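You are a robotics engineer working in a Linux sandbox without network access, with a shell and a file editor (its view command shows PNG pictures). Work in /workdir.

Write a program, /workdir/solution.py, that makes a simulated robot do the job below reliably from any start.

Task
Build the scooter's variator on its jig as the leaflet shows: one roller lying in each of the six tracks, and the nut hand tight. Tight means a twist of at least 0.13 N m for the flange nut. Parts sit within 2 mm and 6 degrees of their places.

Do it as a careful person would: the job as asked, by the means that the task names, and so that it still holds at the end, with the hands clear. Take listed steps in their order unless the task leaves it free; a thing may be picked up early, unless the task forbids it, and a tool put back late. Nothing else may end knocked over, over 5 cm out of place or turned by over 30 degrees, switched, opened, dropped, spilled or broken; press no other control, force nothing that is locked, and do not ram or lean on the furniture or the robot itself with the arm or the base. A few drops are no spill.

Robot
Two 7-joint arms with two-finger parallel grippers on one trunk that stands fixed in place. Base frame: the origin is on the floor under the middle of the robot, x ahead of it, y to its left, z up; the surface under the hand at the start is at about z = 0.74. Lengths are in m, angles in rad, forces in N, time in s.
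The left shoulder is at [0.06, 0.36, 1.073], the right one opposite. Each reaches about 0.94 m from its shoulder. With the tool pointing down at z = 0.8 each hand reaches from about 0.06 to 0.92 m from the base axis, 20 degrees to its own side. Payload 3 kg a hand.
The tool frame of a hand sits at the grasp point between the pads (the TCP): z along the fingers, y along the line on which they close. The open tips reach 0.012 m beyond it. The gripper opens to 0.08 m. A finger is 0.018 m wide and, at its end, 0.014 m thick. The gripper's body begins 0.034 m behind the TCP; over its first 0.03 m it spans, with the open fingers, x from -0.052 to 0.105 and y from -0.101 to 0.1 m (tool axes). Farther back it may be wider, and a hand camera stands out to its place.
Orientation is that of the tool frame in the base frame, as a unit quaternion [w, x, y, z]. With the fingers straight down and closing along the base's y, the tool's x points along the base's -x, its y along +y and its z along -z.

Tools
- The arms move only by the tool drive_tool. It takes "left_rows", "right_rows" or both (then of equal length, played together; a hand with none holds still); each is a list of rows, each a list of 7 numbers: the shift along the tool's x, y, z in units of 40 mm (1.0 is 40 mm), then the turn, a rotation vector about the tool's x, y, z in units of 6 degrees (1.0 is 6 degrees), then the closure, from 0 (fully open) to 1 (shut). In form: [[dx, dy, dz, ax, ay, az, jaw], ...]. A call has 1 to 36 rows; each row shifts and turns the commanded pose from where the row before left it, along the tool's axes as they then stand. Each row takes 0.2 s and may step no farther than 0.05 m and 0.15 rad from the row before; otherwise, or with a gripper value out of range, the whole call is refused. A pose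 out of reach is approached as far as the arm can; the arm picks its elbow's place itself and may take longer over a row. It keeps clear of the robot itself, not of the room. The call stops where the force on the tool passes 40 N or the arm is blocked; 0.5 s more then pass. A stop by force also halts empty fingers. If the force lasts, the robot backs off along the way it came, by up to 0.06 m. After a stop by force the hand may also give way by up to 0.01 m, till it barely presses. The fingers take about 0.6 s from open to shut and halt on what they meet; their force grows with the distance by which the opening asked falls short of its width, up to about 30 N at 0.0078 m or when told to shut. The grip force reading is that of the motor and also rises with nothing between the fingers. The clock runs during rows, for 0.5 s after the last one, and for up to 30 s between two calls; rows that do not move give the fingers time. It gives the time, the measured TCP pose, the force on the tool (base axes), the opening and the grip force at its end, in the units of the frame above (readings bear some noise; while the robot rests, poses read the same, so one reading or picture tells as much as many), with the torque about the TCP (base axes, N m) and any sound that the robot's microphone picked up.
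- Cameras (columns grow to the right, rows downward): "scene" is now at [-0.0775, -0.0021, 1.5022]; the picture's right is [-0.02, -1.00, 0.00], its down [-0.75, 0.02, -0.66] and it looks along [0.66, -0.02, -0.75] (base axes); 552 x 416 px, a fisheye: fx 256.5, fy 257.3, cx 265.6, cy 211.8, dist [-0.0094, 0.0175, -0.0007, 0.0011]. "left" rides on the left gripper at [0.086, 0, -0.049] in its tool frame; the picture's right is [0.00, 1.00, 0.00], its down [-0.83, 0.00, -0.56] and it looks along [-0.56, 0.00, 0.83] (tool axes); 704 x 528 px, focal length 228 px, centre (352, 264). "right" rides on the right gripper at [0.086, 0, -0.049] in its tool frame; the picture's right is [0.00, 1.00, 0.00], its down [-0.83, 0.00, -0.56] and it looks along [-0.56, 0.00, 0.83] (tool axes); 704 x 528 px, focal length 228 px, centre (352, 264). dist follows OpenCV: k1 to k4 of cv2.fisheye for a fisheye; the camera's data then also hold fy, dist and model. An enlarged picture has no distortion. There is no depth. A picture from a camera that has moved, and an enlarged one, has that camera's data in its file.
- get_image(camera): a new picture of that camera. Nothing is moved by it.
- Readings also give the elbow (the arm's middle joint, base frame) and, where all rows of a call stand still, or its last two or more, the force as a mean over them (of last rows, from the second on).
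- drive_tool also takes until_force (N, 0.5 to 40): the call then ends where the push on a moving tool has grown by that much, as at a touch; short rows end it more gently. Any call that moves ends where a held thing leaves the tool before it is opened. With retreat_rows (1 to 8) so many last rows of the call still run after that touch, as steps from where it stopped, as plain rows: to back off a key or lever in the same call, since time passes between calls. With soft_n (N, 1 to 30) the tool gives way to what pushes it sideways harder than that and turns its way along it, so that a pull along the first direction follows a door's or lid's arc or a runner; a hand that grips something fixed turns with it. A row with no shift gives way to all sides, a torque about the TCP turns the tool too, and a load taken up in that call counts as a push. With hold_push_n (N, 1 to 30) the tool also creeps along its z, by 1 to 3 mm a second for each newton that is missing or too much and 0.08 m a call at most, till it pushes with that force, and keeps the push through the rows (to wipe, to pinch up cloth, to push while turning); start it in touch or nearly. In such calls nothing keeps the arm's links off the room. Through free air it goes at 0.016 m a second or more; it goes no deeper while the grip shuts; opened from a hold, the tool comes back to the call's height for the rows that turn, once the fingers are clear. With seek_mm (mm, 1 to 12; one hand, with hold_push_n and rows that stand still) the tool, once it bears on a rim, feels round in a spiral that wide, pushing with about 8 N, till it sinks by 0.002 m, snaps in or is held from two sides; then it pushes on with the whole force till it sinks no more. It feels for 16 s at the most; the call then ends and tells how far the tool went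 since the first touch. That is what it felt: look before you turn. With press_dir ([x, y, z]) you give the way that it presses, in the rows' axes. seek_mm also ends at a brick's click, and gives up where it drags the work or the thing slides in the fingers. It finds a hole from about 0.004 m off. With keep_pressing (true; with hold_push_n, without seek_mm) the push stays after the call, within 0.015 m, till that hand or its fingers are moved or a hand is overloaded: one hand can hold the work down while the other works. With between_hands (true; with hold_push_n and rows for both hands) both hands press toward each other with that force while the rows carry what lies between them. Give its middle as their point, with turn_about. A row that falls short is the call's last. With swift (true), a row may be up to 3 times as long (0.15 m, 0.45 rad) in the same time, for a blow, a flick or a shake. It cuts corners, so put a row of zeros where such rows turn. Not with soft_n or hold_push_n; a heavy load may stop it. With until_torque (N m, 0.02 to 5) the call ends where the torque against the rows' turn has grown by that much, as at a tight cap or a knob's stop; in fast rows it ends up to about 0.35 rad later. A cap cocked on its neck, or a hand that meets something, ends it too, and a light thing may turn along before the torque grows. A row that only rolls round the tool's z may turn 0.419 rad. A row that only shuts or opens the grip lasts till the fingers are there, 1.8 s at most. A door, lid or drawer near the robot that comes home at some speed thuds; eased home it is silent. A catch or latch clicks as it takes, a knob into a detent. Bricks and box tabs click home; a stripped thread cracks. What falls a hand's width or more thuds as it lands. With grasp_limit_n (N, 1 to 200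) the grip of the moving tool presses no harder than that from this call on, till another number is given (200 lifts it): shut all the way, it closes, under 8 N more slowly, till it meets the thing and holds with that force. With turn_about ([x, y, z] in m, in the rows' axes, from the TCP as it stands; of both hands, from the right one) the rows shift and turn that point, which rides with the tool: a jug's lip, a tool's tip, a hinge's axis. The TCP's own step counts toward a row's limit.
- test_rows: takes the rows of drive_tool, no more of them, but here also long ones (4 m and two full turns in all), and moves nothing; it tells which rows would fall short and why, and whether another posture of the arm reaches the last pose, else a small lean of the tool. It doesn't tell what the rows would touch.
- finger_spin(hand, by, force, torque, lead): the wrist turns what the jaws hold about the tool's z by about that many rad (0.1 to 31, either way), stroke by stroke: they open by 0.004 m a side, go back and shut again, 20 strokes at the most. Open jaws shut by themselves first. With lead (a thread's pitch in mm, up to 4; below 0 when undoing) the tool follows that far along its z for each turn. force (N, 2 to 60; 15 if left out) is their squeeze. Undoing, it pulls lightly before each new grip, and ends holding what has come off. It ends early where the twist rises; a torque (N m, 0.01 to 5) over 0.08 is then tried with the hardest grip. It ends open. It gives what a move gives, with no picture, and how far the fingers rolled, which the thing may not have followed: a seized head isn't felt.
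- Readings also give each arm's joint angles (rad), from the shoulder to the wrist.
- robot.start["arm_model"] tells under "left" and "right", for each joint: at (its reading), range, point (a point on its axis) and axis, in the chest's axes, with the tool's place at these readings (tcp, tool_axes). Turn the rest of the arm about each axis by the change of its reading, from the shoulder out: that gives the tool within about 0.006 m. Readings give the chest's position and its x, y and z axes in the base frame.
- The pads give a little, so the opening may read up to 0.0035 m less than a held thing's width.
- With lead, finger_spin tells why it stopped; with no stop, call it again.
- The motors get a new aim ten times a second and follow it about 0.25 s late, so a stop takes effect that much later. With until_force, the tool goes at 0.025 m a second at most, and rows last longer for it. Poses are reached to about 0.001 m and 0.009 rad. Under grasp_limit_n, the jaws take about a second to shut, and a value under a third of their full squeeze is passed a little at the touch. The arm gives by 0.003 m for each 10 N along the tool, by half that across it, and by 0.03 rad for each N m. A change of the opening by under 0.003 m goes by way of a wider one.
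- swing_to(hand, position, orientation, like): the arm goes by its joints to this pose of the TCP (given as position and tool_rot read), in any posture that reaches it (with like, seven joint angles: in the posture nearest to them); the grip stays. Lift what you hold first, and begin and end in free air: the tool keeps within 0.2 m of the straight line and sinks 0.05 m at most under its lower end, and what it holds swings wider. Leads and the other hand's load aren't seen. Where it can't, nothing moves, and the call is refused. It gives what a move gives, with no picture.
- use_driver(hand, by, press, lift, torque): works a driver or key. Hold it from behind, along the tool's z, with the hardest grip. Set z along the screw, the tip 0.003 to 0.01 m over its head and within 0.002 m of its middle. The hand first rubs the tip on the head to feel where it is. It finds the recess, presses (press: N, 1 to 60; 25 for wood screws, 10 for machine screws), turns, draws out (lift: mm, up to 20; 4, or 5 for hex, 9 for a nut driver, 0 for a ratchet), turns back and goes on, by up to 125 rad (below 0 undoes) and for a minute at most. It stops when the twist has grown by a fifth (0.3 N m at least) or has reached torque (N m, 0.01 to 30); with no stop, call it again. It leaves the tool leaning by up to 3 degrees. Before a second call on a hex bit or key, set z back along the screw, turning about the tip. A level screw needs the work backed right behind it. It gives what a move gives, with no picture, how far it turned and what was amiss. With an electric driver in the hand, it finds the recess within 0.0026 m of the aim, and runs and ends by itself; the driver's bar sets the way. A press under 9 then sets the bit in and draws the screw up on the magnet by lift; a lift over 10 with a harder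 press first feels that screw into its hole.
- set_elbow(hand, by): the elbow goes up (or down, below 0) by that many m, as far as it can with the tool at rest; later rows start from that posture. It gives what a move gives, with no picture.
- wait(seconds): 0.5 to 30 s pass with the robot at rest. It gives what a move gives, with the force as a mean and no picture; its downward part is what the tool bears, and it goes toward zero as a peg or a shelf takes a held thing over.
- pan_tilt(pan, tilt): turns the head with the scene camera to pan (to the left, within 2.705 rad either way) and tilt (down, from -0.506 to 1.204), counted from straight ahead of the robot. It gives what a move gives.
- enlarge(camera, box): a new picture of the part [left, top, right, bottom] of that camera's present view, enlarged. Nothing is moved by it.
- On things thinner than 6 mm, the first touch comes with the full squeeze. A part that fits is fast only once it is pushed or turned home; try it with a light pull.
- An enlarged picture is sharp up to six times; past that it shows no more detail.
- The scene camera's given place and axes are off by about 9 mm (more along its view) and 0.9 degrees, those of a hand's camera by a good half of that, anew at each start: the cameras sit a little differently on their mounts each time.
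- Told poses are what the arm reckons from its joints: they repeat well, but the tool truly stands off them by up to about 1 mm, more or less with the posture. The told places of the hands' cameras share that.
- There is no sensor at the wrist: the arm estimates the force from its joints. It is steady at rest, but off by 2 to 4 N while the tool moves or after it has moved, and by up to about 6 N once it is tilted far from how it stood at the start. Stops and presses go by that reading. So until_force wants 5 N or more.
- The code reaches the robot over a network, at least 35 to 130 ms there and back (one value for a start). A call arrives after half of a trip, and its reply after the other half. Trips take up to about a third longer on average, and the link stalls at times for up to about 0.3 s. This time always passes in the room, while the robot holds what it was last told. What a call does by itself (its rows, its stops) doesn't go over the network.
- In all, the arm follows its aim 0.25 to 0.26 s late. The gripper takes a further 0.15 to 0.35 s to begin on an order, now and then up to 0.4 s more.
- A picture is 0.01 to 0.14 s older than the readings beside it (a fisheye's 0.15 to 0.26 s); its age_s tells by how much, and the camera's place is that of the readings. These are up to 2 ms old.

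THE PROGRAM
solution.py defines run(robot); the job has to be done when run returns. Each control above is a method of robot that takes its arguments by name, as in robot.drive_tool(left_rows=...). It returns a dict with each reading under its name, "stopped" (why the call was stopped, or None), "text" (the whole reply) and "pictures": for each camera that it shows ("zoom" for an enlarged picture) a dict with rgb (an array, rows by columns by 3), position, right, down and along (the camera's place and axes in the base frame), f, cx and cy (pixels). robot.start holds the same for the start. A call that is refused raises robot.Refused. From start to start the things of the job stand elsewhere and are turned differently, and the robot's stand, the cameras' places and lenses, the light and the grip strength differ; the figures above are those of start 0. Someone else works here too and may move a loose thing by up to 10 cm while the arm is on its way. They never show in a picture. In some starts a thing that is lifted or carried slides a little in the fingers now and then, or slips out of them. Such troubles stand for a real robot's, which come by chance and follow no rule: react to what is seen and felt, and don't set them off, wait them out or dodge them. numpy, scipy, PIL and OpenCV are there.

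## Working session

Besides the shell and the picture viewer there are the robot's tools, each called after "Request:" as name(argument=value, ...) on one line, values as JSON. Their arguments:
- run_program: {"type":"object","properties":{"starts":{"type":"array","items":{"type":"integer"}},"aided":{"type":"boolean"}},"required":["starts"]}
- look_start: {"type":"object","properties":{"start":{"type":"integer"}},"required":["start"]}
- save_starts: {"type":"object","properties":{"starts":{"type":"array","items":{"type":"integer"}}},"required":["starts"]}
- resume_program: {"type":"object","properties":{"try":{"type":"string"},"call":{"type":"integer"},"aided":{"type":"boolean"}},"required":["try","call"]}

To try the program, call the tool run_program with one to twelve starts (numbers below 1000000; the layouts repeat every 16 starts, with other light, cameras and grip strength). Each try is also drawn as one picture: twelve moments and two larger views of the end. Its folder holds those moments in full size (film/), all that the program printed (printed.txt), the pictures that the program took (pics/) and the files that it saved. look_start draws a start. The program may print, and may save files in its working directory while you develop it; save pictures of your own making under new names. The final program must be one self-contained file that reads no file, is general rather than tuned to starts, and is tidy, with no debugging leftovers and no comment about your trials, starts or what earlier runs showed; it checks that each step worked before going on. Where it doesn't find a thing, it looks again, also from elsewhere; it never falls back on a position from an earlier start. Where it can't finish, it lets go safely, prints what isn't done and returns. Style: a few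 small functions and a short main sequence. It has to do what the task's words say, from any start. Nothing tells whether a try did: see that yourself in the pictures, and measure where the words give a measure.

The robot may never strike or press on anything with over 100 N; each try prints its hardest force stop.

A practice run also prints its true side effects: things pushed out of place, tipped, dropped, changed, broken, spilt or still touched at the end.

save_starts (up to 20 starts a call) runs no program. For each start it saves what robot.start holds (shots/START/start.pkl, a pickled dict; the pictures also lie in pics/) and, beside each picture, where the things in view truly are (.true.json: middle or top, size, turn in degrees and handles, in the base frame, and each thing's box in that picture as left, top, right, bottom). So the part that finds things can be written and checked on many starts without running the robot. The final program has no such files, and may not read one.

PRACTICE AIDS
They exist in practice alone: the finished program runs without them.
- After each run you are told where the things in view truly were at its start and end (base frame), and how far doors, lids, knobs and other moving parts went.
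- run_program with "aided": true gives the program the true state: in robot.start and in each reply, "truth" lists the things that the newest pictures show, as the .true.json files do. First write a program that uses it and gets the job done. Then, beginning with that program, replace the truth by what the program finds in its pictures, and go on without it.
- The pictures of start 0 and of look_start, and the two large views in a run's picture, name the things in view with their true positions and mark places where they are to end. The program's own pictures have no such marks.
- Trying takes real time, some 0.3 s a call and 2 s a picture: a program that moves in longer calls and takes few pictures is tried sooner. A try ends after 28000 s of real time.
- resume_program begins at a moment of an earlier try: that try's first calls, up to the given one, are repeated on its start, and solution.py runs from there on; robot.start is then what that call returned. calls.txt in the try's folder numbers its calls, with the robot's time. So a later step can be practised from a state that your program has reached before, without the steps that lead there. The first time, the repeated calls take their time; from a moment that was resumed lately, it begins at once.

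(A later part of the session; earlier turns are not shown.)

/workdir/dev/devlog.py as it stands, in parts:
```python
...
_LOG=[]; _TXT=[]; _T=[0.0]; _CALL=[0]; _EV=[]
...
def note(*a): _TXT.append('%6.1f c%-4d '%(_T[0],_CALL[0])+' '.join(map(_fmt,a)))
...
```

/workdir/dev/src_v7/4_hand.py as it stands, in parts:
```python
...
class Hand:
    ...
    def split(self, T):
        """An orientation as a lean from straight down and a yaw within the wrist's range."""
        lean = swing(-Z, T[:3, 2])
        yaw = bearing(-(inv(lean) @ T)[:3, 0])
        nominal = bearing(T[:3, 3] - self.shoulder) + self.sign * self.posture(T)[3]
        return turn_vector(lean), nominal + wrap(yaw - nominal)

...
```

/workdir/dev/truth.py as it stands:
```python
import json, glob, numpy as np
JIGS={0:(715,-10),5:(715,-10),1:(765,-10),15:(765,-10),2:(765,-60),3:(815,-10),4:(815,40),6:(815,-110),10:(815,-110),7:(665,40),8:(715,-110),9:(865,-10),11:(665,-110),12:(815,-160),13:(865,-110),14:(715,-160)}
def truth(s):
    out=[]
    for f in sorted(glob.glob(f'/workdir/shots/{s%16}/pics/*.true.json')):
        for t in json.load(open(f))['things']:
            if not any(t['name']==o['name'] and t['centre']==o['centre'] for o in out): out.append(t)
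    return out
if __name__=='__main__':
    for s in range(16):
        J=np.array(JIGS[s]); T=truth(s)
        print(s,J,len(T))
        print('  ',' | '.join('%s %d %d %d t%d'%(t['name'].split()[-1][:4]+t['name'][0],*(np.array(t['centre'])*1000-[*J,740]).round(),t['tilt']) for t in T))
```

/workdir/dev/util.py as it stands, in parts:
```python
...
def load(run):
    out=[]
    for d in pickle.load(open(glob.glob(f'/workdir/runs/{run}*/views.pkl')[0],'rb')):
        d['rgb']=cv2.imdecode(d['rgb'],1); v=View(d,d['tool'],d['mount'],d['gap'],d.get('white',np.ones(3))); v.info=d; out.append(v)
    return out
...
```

```bash
cd /workdir && md5sum solution.py && for r in 043_start165 043_start170; do ls runs/$r | head -20; ls runs/$r/pics | wc -l; done; cat dev/devlog.py; cat dev/mk.sh; cat dev/show.py; cat dev/util.py | head -80
```

```text
3389548b938a9a5fbdead23c6d45bec5  solution.py
calls.txt
film
film.png
pics
printed.txt
solution.py
432
calls.txt
film
film.png
pics
printed.txt
solution.py
314

# ---- dev logging
import pickle, time, sys, traceback
np.set_printoptions(precision=2,suppress=True,linewidth=200)
_LOG=[]; _TXT=[]; _T=[0.0]; _CALL=[0]; _EV=[]
def _fmt(a): return '%.2f'%a if isinstance(a,(float,np.floating)) else str(a)
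def note(*a): _TXT.append('%6.1f c%-4d '%(_T[0],_CALL[0])+' '.join(map(_fmt,a)))
def _pose(T): return '%s ax%s yaw %.1f'%(T[:3,3],T[:3,2],bearing(T[:3,0]))
_look=Hand.look
def _logged(self,point,radius):
    v=_look(self,point,radius)
    _LOG.append(dict(rgb=cv2.imencode('.png',v.rgb)[1],f=v.focal,cx=v.centre[0]+.5,cy=v.centre[1]+.5,tool=v.tool,mount=self.mount,white=self.white,gap=v.gap,side=self.side,point=np.array(point),time=self.reading['time'],fits=[],by=sys._getframe(1).f_code.co_name))
    v.index=len(_LOG)-1; note('  look',v.index,self.side,_LOG[-1]['by'],np.array(point),radius)
    return v
Hand.look=_logged
_play=Hand.play
def _played(self,poses,trust=(0.,0.),**o):
    n=len(self.rows(poses,3 if o.get('swift') else 1)); r='RAISED'
    try:
        r=_play(self,poses,trust,**o); return r
    finally:
        _T[0]=self.reading['time']
        f=sys._getframe(1); who=[]
        while len(who)<3 and f: who+=[f.f_code.co_name] if f.f_code.co_name not in ('follow','_w','go') else []; f=f.f_back
        extra=[l for l in self.reading['text'].split('\n') if 'sound' in l.lower() or 'microphone' in l.lower() or 'heard' in l.lower()]
        note('   ',self.side[0],'<'.join(who),n,self.pose[:3,3].round(1),'err',(self.pose-poses[-1])[:3,3],'%.1f'%norm(turn_vector(self.pose@inv(poses[-1]))),'gap %.1f'%self.gap,'F',np.round(self.read('wrist_force'),1),'Mz %.2f'%self.read('wrist_torque')[2],'st %.2f'%self.strain(self.pose),'q',*np.degrees(self.read('joint angles')).round().astype(int)[[2,4,5,6,0,1]],'m%.0f'%self.posture(self.pose)[3],('STOP '+r) if r else '',extra or '')
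_call=Hand.call
def _called(self,control,**k):
    _CALL[0]+=1; return _call(self,control,**k)
Hand.call=_called
Hand.play=_played
def _wrap(name,after):
    f=globals()[name]
    def _w(*a,**k):
        t=time.process_time(); r=f(*a,**k); after(sys._getframe(1).f_code.co_name,a,r,time.process_time()-t); return r
    globals()[name]=_w
def _fit(by,a,r,t):
    f=sys._getframe(2); chain=[]
    while f and len(chain)<3: chain+=[f.f_code.co_name] if f.f_code.co_name not in ('_w','<listcomp>','<genexpr>') else []; f=f.f_back
    if chain[0] in ('recognise','locate') or (chain[0]=='see_nut' and r[0]<.45): return
    note('  fit',chain[0],a[0].index,a[1].name,r[0],_pose(r[1])); _LOG[a[0].index]['fits'].append((a[1].name,r[0],r[1]))
_wrap('locate',_fit); _wrap('refine',_fit)
_regard=regard
def regard(bench,hand):
    b=hand.load; r=_regard(bench,hand); a=hand.load
    note('  held',r,a.middle,'change',a.middle-b.middle,turn_vector(a.pose@inv(b.pose))); return r
_wrap('check_work',lambda by,a,r,t:note('CHECK',a[2].name,r,'missing',a[0].missing(a[2]),[((p.middle-a[0].jig[:3,3]).round(1).tolist(),round(float(p.score),2)) for p in a[0].fitted(a[2])],'strays',[(p.shape.name,p.middle.round(1).tolist()) for p in a[0].loose if a[0].on_work(p.middle)]))
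_wrap('see_nut',lambda by,a,r,t:note('NUT',*r))
_wrap('lower',lambda by,a,r,t:(note('LOWERED',r),r.any() and _EV.append('nudge-'+a[1].load.shape.name.split()[-1])))
_wrap('bring_seat_near',lambda by,a,r,t:note('bring cpu',t))
_wrap('fit_mount',lambda by,a,r,t:note('mount',(inv(LENS)@r[0])[:3,3],turn_vector(inv(LENS)@r[0]),'jig',_pose(r[1])))
_wrap('scan',lambda by,a,r,t:note('scan',a[2],'cpu',t,[(p.shape.name.split()[-1],round(float(p.score),2),*p.middle.round().astype(int).tolist()) for p in a[0].loose if abs(p.middle[1]-a[0].jig[1,3]-a[2])<90]))
_wrap('inspect',lambda by,a,r,t:note('inspect',*((r.shape.name,r.score,_pose(r.pose),'moved',r.middle-a[2].middle) if r else ('NOT FOUND',))))
def _lean(T): return 'lean %.0f tip %.0f'%(angle_between(T[:3,2],-Z),np.degrees(np.arcsin(T[2,0])))
_pick=pick
def pick(bench,p):
    note('PICK',p.part.shape.name,p.hand.side,'cost',p.cost,'w',p.grip.width,_lean(p.start@p.grip.tool),'->',_lean(p.goal@p.grip.tool),'goal',_pose(p.goal),'held',apply(inv(p.grip.tool),p.part.shape.middle),'gz %.1f'%(apply(p.goal,p.part.shape.middle)[2]-TABLE)); _pick(bench,p)
_wrap('choose',lambda by,a,r,t:(note('CHOOSE cpu',t,r and (r.hand.side,round(r.cost,1),r.part.middle,r.stopover)),r and r.stopover and _EV.append('stage-'+r.part.shape.name.split()[-1])))
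_wrap('plan_shove',lambda by,a,r,t:(note('SHOVE',t,r[0],r[3],r[1] and _lean(r[2])),_EV.append('shove')))
_wrap('turn_sheave',lambda by,a,r,t:(note('TURNED',a[1],'now',bearing(a[0].fitted(SHEAVE)[0].pose[:3,0])),_EV.append('turn')))
_print=print
def print(*a): note('PRINT',*a); _EV.append('[%.0f %s]'%(_T[0],' '.join(map(str,a))[:110]))
_run=run
def run(robot):
    t0=time.time()
    try: (body if 'body' in globals() else _run)(robot)
    except Exception: note(traceback.format_exc()); _EV.append(traceback.format_exc()[-400:])
    finally:
        pickle.dump(_LOG,open('views.pkl','wb')); open('log.txt','w').write('\n'.join(_TXT)+'\n')
        _print('sim %.0f real %.0f cpu %.0f'%(_T[0],time.time()-t0,time.process_time()),*_EV)
#!/bin/bash
cd /workdir; cat src/[1-8]_*.py dev/devlog.py "$@" > solution.py; python3 -m py_compile solution.py; date
import sys; sys.path.insert(0,'/workdir/dev')
from util import *
names=SHAPES
run=sys.argv[1]; V=load(run); ims=[]
for a in sys.argv[2:]:
    plain=a.endswith('p'); v=V[int(a.rstrip('p'))]; best={}
    for n,s,T in v.info['fits']:
        if s>best.get(n,(0,))[0]: best[n]=(s,T)
    im=draw(v,[] if plain else [(names[n],T) for n,(s,T) in best.items()])
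    cv2.putText(im,a+' '+v.info['by']+' '+' '.join('%s %.2f'%(n[-6:],s) for n,(s,T) in best.items()),(5,22),0,.7,(0,255,255),2); ims.append(im)
n=len(ims); mont(ims,1 if n==1 else 2 if n<=4 else 3 if n<=9 else 4,704 if n<=4 else 520 if n<=9 else 400)
import glob, pickle, time, sys
SRC=''.join(open(f).read() for f in sorted(glob.glob('/workdir/src/[1-8]_*.py')))
exec(compile(SRC,'src','exec'))
SHAPES={x.name:x for x in list(ORDER)+[JIG,BOARD]}
np.set_printoptions(precision=2,suppress=True,linewidth=170)
def toolpose(pic,r,h,mode='b'):
    C=np.eye(4); C[:3,:3]=Rotation.from_matrix(np.array([pic['right'],pic['down'],pic['along']]).T).as_matrix(); C[:3,3]=np.array(pic['position'])*1000
    T=C@inv(LENS)
    return T if mode=='a' else placed(T,np.array(r[h+'_position'])*1000)
def draw(view,items,gamma=0.7):
    im=np.ascontiguousarray((255*(view.rgb/view.rgb.max())**gamma).astype('u1')[...,::-1])
    for shape,T in items:
        for u,v in view.outline(shape,T)[1]:
            cv2.circle(im,(int(u*16),int(v*16)),14,(0,0,255),-1,cv2.LINE_AA,4)
    return im
def mont(ims,cols,w=704,out='/tmp/m.png'):
    ims=[cv2.resize(i,(w,w*3//4),interpolation=cv2.INTER_AREA) for i in ims]
    while len(ims)%cols: ims.append(np.zeros_like(ims[0]))
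    cv2.imwrite(out,np.vstack([np.hstack(ims[i:i+cols]) for i in range(0,len(ims),cols)]))
def load(run):
    out=[]
    for d in pickle.load(open(glob.glob(f'/workdir/runs/{run}*/views.pkl')[0],'rb')):
        d['rgb']=cv2.imdecode(d['rgb'],1); v=View(d,d['tool'],d['mount'],d['gap'],d.get('white',np.ones(3))); v.info=d; out.append(v)
    return out
def runof(s): return glob.glob(f'/workdir/runs/01[56]_start{s%16+16}')[0].split('/')[-1]
def tiles(s):
    V=load(runof(s)); J=V[0].info['jigs']
    out=[v for v in V if abs(v.info['point'][2]-740)<3 and not np.allclose(v.info['mount'],LENS) and any(abs(v.info['point'][0]-J[v.info['side']][0,3]-x)<6 for x in (-145,35,-75))]
    for side in J:
        cal=[v for v in V if v.info['side']==side and abs(v.info['point'][2]-760)<3][-1]; mine=[v for v in out if v.info['side']==side]
        cal.camera=cal.tool@mine[0].info['mount']; cal.eye=cal.camera[:3,3]
        w=np.percentile(cal.colours(apply(J[side],LABEL)),75,axis=0)
        for v in mine: v.white=w
    return out,J
```

View /workdir/runs/043_start165/film.png

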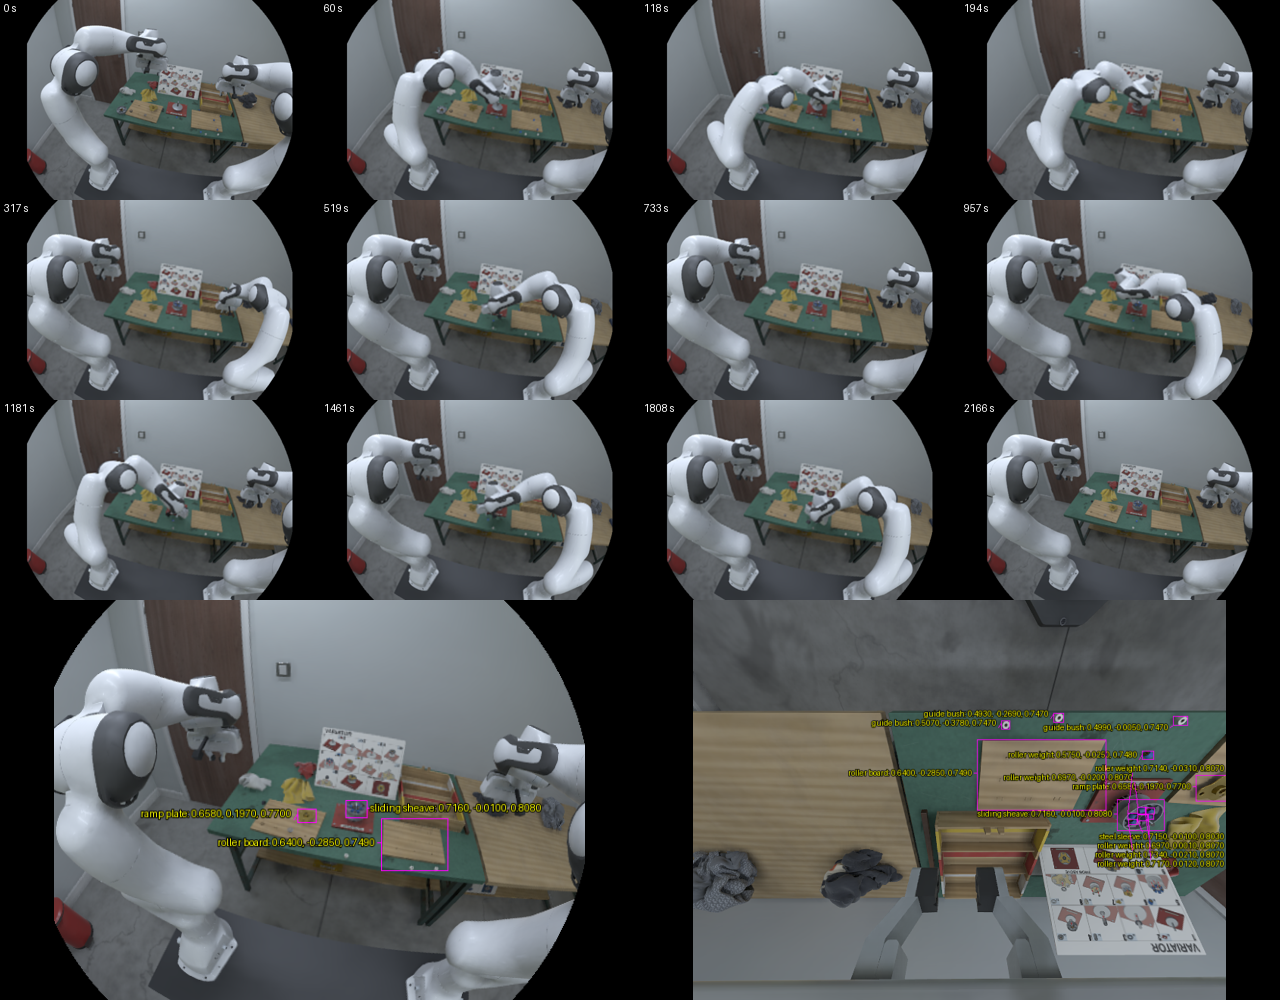

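View /workdir/runs/043_start170/film.png

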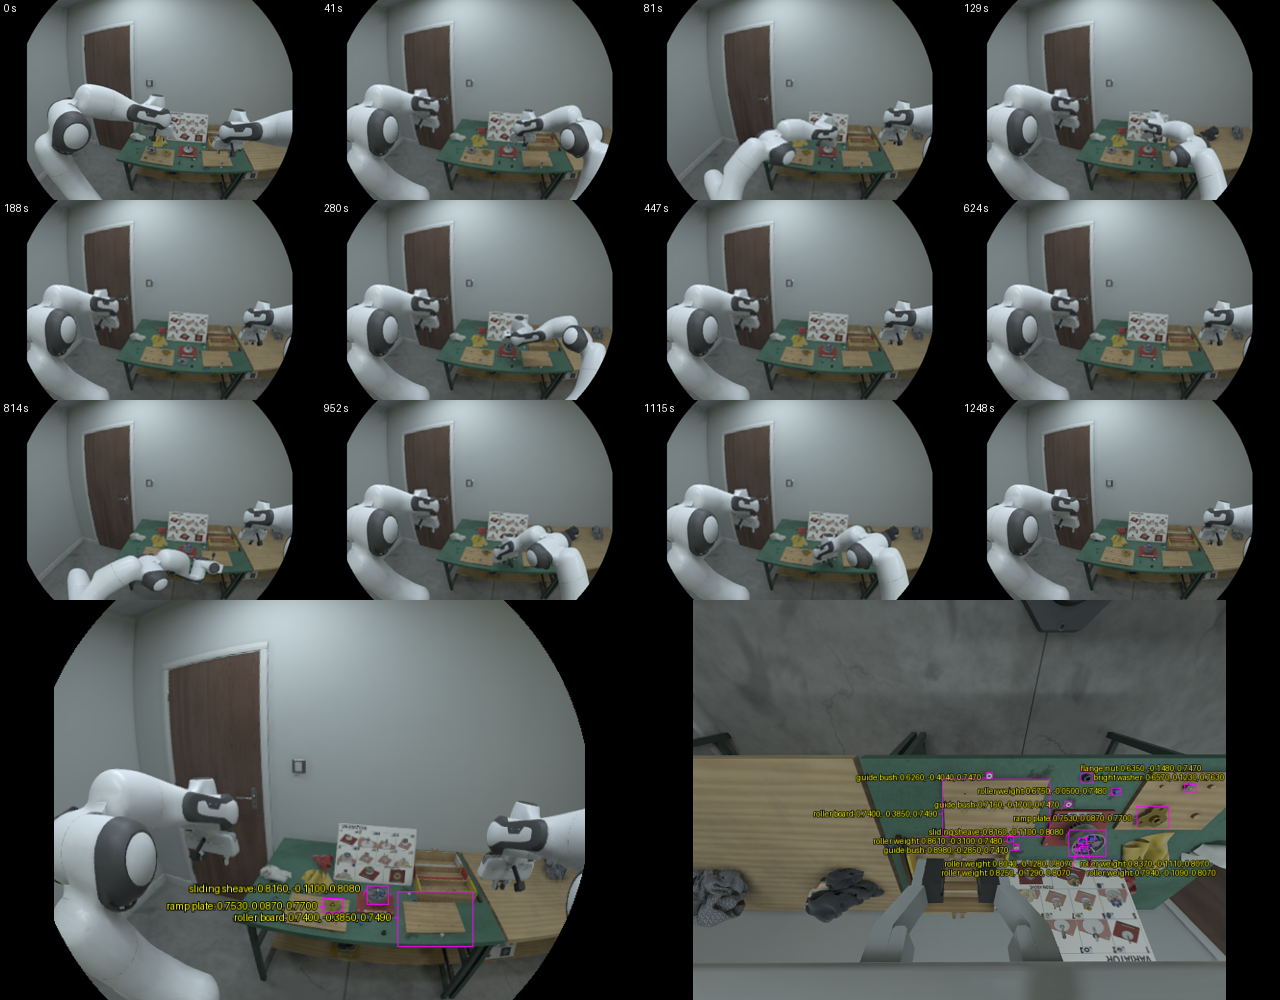

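```bash
cd /workdir && head -c 1500 runs/043_start165/calls.txt; echo; ...  2>/dev/null; sed -n '300,330p' runs/043_start165/calls.txt | cut -c1-260; ls runs/043_start165/pics | head -8; cat runs/043_start165/pics/$(ls runs/043_start165/pics | grep json | sed -n 20p)
```

```text
1 3.0 s drive_tool
2 4.2 s swing_to
3 7.0 s drive_tool
4 7.1 s enlarge
5 7.2 s enlarge
6 15.3 s drive_tool
7 16.1 s drive_tool
8 16.2 s enlarge
9 19.8 s drive_tool
10 19.9 s enlarge
11 23.2 s drive_tool
12 23.3 s enlarge
13 29.4 s drive_tool
14 29.5 s enlarge
15 33.0 s drive_tool
16 33.1 s enlarge
17 35.6 s drive_tool
18 35.7 s enlarge
19 38.5 s drive_tool
20 38.6 s enlarge
21 38.9 s enlarge
22 39.6 s enlarge
23 41.7 s drive_tool
24 41.8 s enlarge
25 42.4 s enlarge
26 45.6 s drive_tool
27 45.7 s enlarge
28 46.3 s enlarge
29 48.5 s drive_tool
30 48.6 s enlarge
31 48.9 s enlarge
32 51.4 s drive_tool
33 52.5 s swing_to
34 60.3 s drive_tool
35 61.3 s drive_tool
36 61.4 s enlarge
37 64.9 s drive_tool
38 65.0 s enlarge
39 68.3 s drive_tool
40 68.4 s enlarge
41 74.5 s drive_tool
42 74.6 s enlarge
43 78.1 s drive_tool
44 78.2 s enlarge
45 80.7 s drive_tool
46 80.8 s enlarge
47 83.5 s drive_tool
48 83.6 s enlarge
49 83.9 s enlarge
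50 84.7 s enlarge
51 87.1 s drive_tool
52 87.2 s enlarge
53 87.8 s enlarge
54 90.9 s drive_tool
55 91.0 s enlarge
56 91.6 s enlarge
57 93.9 s drive_tool
58 94.0 s enlarge
59 94.3 s enlarge
60 97.7 s drive_tool
61 97.8 s enlarge
62 99.6 s drive_tool
63 101.6 s drive_tool
64 102.8 s drive_tool
65 104.2 s drive_tool
66 110.5 s drive_tool
67 110.5 s enlarge
68 111.6 s drive_tool
69 113.8 s drive_tool
70 114.8 s drive_tool
71 114.9 s enlarge
72 115.9 s drive_tool
73 117.5 s drive_tool
74 119.1 s drive_tool
75 120.5 s drive_tool
76 125.3 s drive_tool
77 125.4 s en
300 633.8 s drive_tool
301 633.9 s enlarge
302 636.0 s drive_tool
303 637.5 s drive_tool
304 638.9 s drive_tool
305 646.8 s drive_tool
306 646.9 s enlarge
307 648.7 s drive_tool
308 650.9 s drive_tool
309 652.1 s drive_tool
310 653.5 s drive_tool
311 655.5 s drive_tool
312 655.6 s enlarge
313 658.0 s drive_tool
314 659.2 s drive_tool
315 660.6 s drive_tool
316 668.3 s drive_tool
317 668.4 s enlarge
318 670.3 s drive_tool
319 672.5 s drive_tool
320 673.7 s drive_tool
321 675.1 s drive_tool
322 677.1 s drive_tool
323 677.2 s enlarge
324 679.3 s drive_tool
325 680.5 s drive_tool
326 681.9 s drive_tool
327 688.0 s drive_tool
328 688.1 s enlarge
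329 690.0 s drive_tool
330 692.2 s drive_tool
000_left.json
000_left.png
000_right.json
000_right.png
000_scene.json
000_scene.png
005_zoom.json
005_zoom.png
{"position": [0.5018, -0.5379, 1.0058], "right": [-0.001, 1.0, 0.0022], "down": [0.828, -0.0003, 0.5607], "along": [0.5607, 0.0023, -0.828], "f": 928.9, "cx": 352.8, "cy": 207.4, "age_s": 0.05}
```

```bash
cd /workdir && cat > /tmp/pm.py <<'E'
import sys,glob,cv2,numpy as np
run=sys.argv[1]; lo,hi=int(sys.argv[2]),int(sys.argv[3])
fs=[f for f in sorted(glob.glob(f'/workdir/runs/{run}/pics/*_zoom.png'),key=lambda f:int(f.split('/')[-1].split('_')[0])) if lo<=int(f.split('/')[-1].split('_')[0])<=hi][:20]
ims=[]
for f in fs:
    im=cv2.resize(cv2.imread(f),(352,264),interpolation=cv2.INTER_AREA); im=(255*(im/255.)**.7).astype('u1'); cv2.putText(im,f.split('/')[-1][:-9],(4,18),0,.6,(0,255,255),2); ims.append(im)
while len(ims)%4: ims.append(np.zeros_like(ims[0]))
cv2.imwrite(sys.argv[4],np.vstack([np.hstack(ims[i:i+4]) for i in range(0,len(ims),4)]))
E
python3 /tmp/pm.py 043_start165 240 330 /tmp/a.png; python3 /tmp/pm.py 043_start170 330 400 /tmp/b.png; cat dev/t_plan.py | head -50
```

```text
import sys; sys.path.insert(0,'/workdir/dev')
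import time; t0=time.time()
from util import *
from truth import *
from multiprocessing import Pool
print('import',time.time()-t0,{k.name:len(v) for k,v in GRIPS.items()})
class R: start={f'{s}_{k}':v for s in ('left','right') for k,v in (('position',[.4,0,1]),('tool_rot',[0,0,1,0]))}
def lean(T): return '%.0f/%.0f'%(angle_between(T[:3,2],-Z),np.degrees(np.arcsin(T[2,0])))
def scene(s):
    f=f'/tmp/scene{s}.pkl'
    B=Bench([Hand(R,'right'),Hand(R,'left')]); names={x.name:x for x in list(ORDER)+[BOARD]}
    try: J,bo,si=pickle.load(open(f,'rb'))
    except Exception:
        V,J=tiles(s); J=raised(J['right'],740-J['right'][2,3]); B.set_jig(J)
        wide=[v for v in V if 1/v.scale(v.info['point'])>0.7]
        for v in wide: B.find_board(v,1 if v.info['side']=='left' else -1)
        rc=B.recognise; B.recognise=lambda v,*a:(lambda p:(p.score>.66 and p.shape.period==120 and B.sightings.append(p),p)[1])(rc(v,*a))
        for v in V:
            if v not in wide: B.find_parts(v)
        bo={k:p.pose for k,p in B.boards.items()}; si=[(p.shape.name,p.pose,p.score) for p in B.loose]; pickle.dump((J,bo,si),open(f,'wb'))
    B.set_jig(J); B.boards={k:Part(BOARD,T) for k,T in bo.items()}; B.sightings=[Part(names[n],T,sc) for n,T,sc in si]
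    return B
def fake_turn(B,angle):
    sh,=B.fitted(SHEAVE); B.move_built(sh,sh.pose@turn(Z*angle),ROTOR); B.log.append('T%.0f'%angle)
import util; util.turn_sheave=fake_turn
def one(s):
    B=scene(s); out=['== %d'%s]; B.log=[]
    for shape in [x for x in ORDER for _ in range(ORDER[x])]:
        t0=time.process_time(); line=shape.name.split()[-1][:4]; B.log=[]
        if shape in ON_SHEAVE: bring_seat_near(B,shape); line+=''.join(B.log)
        t1=time.process_time()-t0
        goals=[g for seat in B.free_seats(shape) for g in releases(shape,seat)]
        p=None
        for k in range(4):
            parts=[p for p in B.loose if p.shape is shape]
            if not parts: line+=' none'; break
            p=choose(B,parts,goals)
            if not p: line+=' SHOVE %.0f'%plan_shove(B,parts[0])[0]; B.forget(parts[0].middle,1); break
            line+=' %s%.0f %s>%s'%(p.hand.side[0],p.cost,lean(p.start@p.grip.tool),lean(p.goal@p.grip.tool))+' PINCH'*bool(p.grip.cost==0 and p.grip.width==2*shape.radius+1)
            B.forget(p.part.middle,1)
            if not p.stopover: break
            line+=' STAGE(t%.0f)'%angle_between(p.goal[:3,2],Z); B.sightings.append(B.settled(shape,p.goal))
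        g=p.goal if p else goals[0][1]
        seat=min(B.free_seats(shape),key=lambda T:norm(apply(T,shape.middle)-apply(g,shape.middle)))
        if shape is ROLLER: line+=" up%.1f"%(apply(g,shape.middle)-apply(seat,shape.middle))[2]+(" g%.1f,%.1f"%tuple(apply(inv(p.grip.tool),shape.middle)[[0,2]]) if p else "")
        if shape is SHEAVE: seat=placed(g,seat[:3,3])
        B.built.append(Part(shape,seat)); t=time.process_time()-t0; out+=[line+(' %.0f/%.0fs'%(t1,t) if t>4 else '')]*bool(not p or p.cost>8 or k>0 or shape is ROLLER or B.log)
    h,g,m,l=plan_strokes(B); out.append('strokes %s %d..%d tip %.0f'%(h.side,m,l,np.degrees(np.arcsin(g.tool[2,0]))))
    return ' | '.join(out)
if __name__=='__main__':
```

View /tmp/a.png

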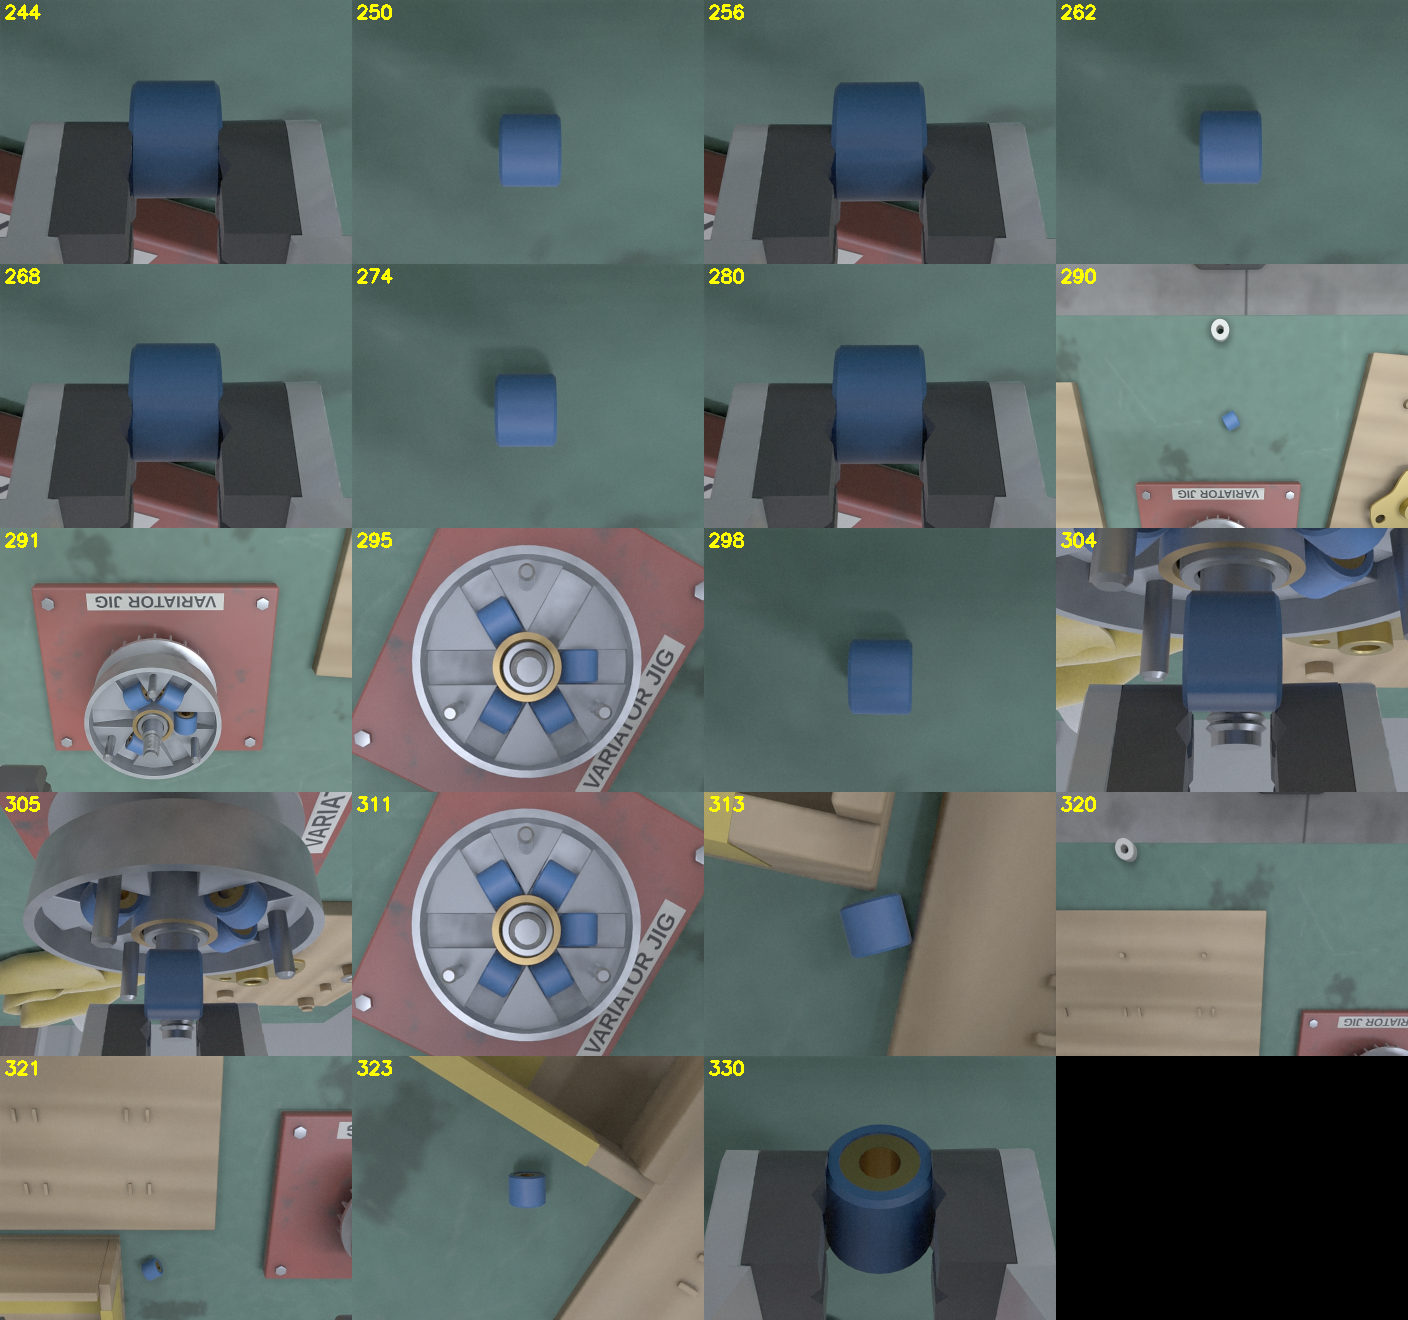

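View /tmp/b.png

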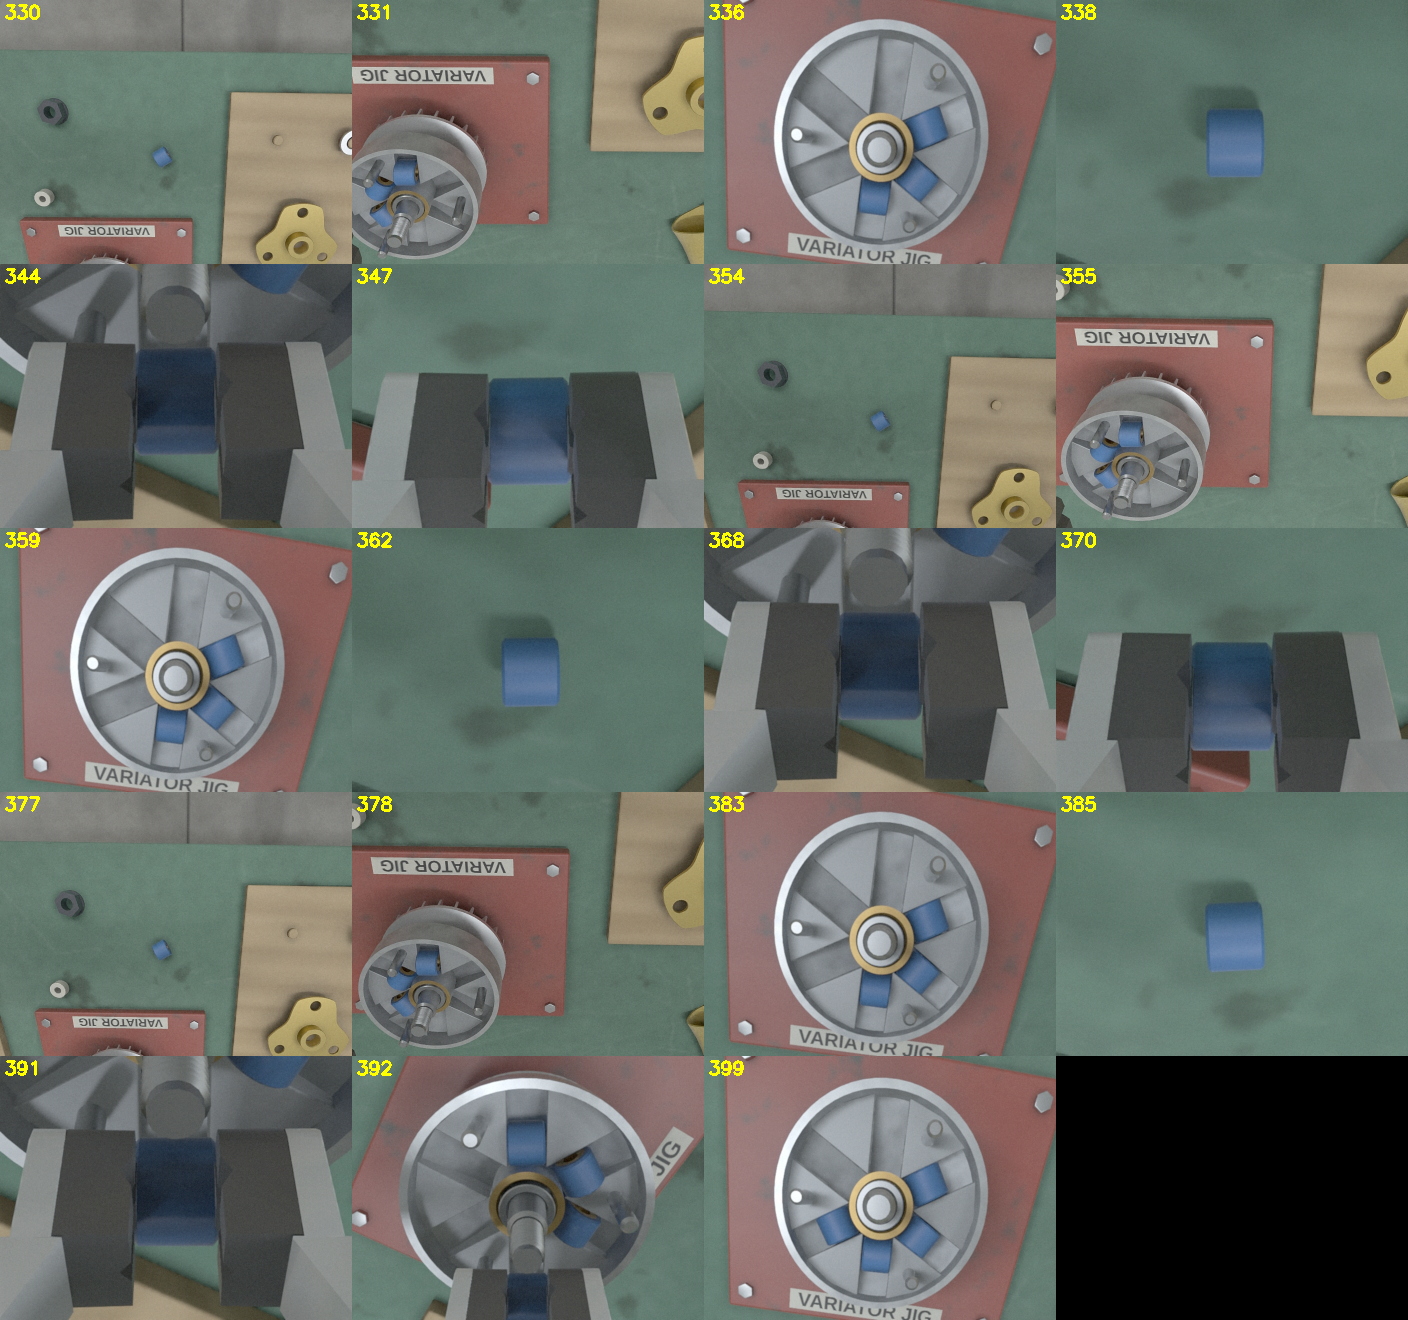

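```bash
cd /workdir && cat >> dev/devlog.py <<'E'
_STATES=[]
def _state(bench):
    p=lambda ps:[(x.shape.name,x.pose,x.score) for x in ps]
    return dict(t=_T[0],call=_CALL[0],jig=bench.jig,boards={k:v.pose for k,v in bench.boards.items()},loose=p(bench.loose),built=p(bench.built),setbacks=bench.setbacks,mounts=[h.mount for h in bench.hands])
_choose=choose
def choose(bench,parts,goals):
    _STATES.append(dict(_state(bench),shape=parts[0].shape.name)); note('STATE',len(_STATES)-1); pickle.dump(_STATES,open('states.pkl','wb'))
    return _choose(bench,parts,goals)
_regard2=regard
def regard(bench,hand):
    st=_state(bench); load=hand.load; pose=hand.pose; r=_regard2(bench,hand)
    _LOG[-1].update(state=st,load=(load.shape.name,load.pose),after=hand.load.pose,pose=pose); return r
E
cat > /tmp/stop.py <<'E'
_print2=print; _N=[0]
def print(*a):
    _print2(*a); _N[0]+=2.5 if 'good grip' in str(a) else 1
    if _N[0]>=5: raise RuntimeError('enough')
E
bash dev/mk.sh /tmp/stop.py
```

```text
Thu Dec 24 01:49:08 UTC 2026
```

Request:
run_program(starts=[165,170])

```text
start 165: the program ran to its end; ended at 593 s after 273 calls; force stops 0; side effects: none; picture: runs/044_start165/film.png
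truly, at the start (base frame, m): dark shim middle [0.576, 0.369, 0.763], turned -95.0 degrees; steel sleeve middle [0.664, 0.109, 0.754], turned -98.0 degrees; sliding sheave middle [0.566, 0.456, 0.759], turned 163.0 degrees; ramp plate middle [0.658, 0.197, 0.77], turned -95.0 degrees; bright washer middle [0.565, 0.239, 0.763], turned -95.0 degrees; roller weight middle [0.618, -0.02, 0.748], turned -26.0 degrees; roller weight middle [0.549, -0.372, 0.76], turned -48.0 degrees; roller weight middle [0.648, -0.349, 0.76], turned 177.0 degrees; roller weight middle [0.75, -0.216, 0.748], turned -153.0 degrees; roller weight middle [0.507, -0.226, 0.748], turned 8.0 degrees; roller weight middle [0.71, -0.422, 0.76], turned 6.0 degrees; guide bush middle [0.493, -0.269, 0.747], turned 57.0 degrees; guide bush middle [0.499, -0.005, 0.747], turned -47.0 degrees; guide bush middle [0.507, -0.378, 0.747], turned -116.0 degrees; flange nut middle [0.705, 0.414, 0.75], turned 176.0 degrees; roller board middle [0.64, -0.285, 0.749], turned -90.0 degrees
truly, at the end (base frame, m): dark shim middle [0.715, -0.009, 0.788], turned 90.0 degrees; steel sleeve middle [0.715, -0.01, 0.803], turned -123.0 degrees; sliding sheave middle [0.714, -0.009, 0.808], turned 108.0 degrees; ramp plate middle [0.658, 0.197, 0.77], turned -95.0 degrees; bright washer middle [0.565, 0.239, 0.763], turned -95.0 degrees; roller weight middle [0.694, -0.004, 0.807], turned 168.0 degrees; roller weight middle [0.729, 0.007, 0.807], turned 48.0 degrees; roller weight middle [0.7, -0.025, 0.807], turned 49.0 degrees; roller weight middle [0.752, -0.217, 0.748], turned -159.0 degrees; roller weight middle [0.721, -0.03, 0.807], turned -74.0 degrees; roller weight middle [0.735, -0.014, 0.807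], turned -12.0 degrees; guide bush middle [0.493, -0.269, 0.747], turned 57.0 degrees; guide bush middle [0.499, -0.005, 0.747], turned -47.0 degrees; flange nut middle [0.705, 0.414, 0.75], turned 176.0 degrees; roller board middle [0.64, -0.285, 0.749], turned -90.0 degrees; variator jig middle [0.715, -0.01, 0.792], turned -90.0 degrees
sim 593 real 894 cpu 90 nudge-shim stage-roller [305 Setback: the fingers missed the roller.] stage-roller turn shove stage-roller [489 Setback: the fingers missed the roller.] stage-roller [523 Setback: the fingers missed the roller.] stage-roller [553 Setback: the right hand was stopped: out of reach.] stage-roller [593 Setback: the fingers missed the roller.] ~~~~~~~~~~~~~~~^^^^^^^
  File "solution.py", line 1638, in run
    persist(bench, build_in, shape)
    ~~~~~~~^^^^^^^^^^^^^^^^^^^^^^^^
  File "solution.py", line 1628, in persist
    print(f"Setback: {mishap}.")
    ~~~~~^^^^^^^^^^^^^^^^^^^^^^^
  File "solution.py", line 1731, in print
    if _N[0]>=5: raise RuntimeError('enough')
                 ^^^^^^^^^^^^^^^^^^^^^^^^^^^^
RuntimeError: enough

start 170: the program ran to its end; ended at 1046 s after 507 calls; force stops 0; side effects: none; picture: runs/044_start170/film.png
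truly, at the start (base frame, m): dark shim middle [0.658, 0.253, 0.763], turned -90.0 degrees; steel sleeve middle [0.656, -0.039, 0.754], turned -22.0 degrees; sliding sheave middle [0.758, 0.222, 0.771], turned -90.0 degrees; ramp plate middle [0.753, 0.087, 0.77], turned -90.0 degrees; bright washer middle [0.657, 0.123, 0.763], turned -90.0 degrees; roller weight middle [0.628, -0.294, 0.746], turned -90.0 degrees; roller weight middle [0.861, -0.31, 0.748], turned 160.0 degrees; roller weight middle [0.758, -0.513, 0.76], turned -51.0 degrees; roller weight middle [0.821, -0.233, 0.748], turned 73.0 degrees; roller weight middle [0.669, -0.423, 0.76], turned -180.0 degrees; roller weight middle [0.601, -0.268, 0.748], turned -130.0 degrees; guide bush middle [0.898, -0.285, 0.747], turned 82.0 degrees; guide bush middle [0.716, -0.17, 0.747], turned -95.0 degrees; guide bush middle [0.626, -0.404, 0.747], turned 68.0 degrees; flange nut middle [0.635, -0.148, 0.747], turned -137.0 degrees; sheave board middle [0.718, 0.152, 0.753], turned -90.0 degrees
truly, at the end (base frame, m): dark shim middle [0.815, -0.11, 0.788], turned 47.0 degrees; steel sleeve middle [0.815, -0.109, 0.803], turned -54.0 degrees; sliding sheave middle [0.815, -0.109, 0.808], turned -88.0 degrees; ramp plate middle [0.811, -0.109, 0.823], turned -89.0 degrees; bright washer middle [0.816, -0.11, 0.831], turned -94.0 degrees; roller weight middle [0.797, -0.12, 0.807], turned -148.0 degrees; roller weight middle [0.796, -0.099, 0.807], turned 151.0 degrees; roller weight middle [0.834, -0.119, 0.807], turned -28.0 degrees; roller weight middle [0.816, -0.13, 0.807], turned 91.0 degrees; roller weight middle [0.833, -0.098, 0.807], turned -148.0 degrees; roller weight middle [0.814,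 -0.087, 0.807], turned 90.0 degrees; guide bush middle [0.831, -0.08, 0.821], turned 50.0 degrees; guide bush middle [0.782, -0.11, 0.821], turned -129.0 degrees; guide bush middle [0.833, -0.137, 0.821], turned -125.0 degrees; flange nut middle [0.815, -0.11, 0.839], turned -14.0 degrees; roller board middle [0.74, -0.385, 0.749], turned -90.0 degrees
sim 1044 real 1840 cpu 65 stage-sheave turn turn turn stage-roller turn shove stage-roller [595 Setback: the roller has shifted in the fingers.] nudge-plate turn nudge-bush turn turn
```

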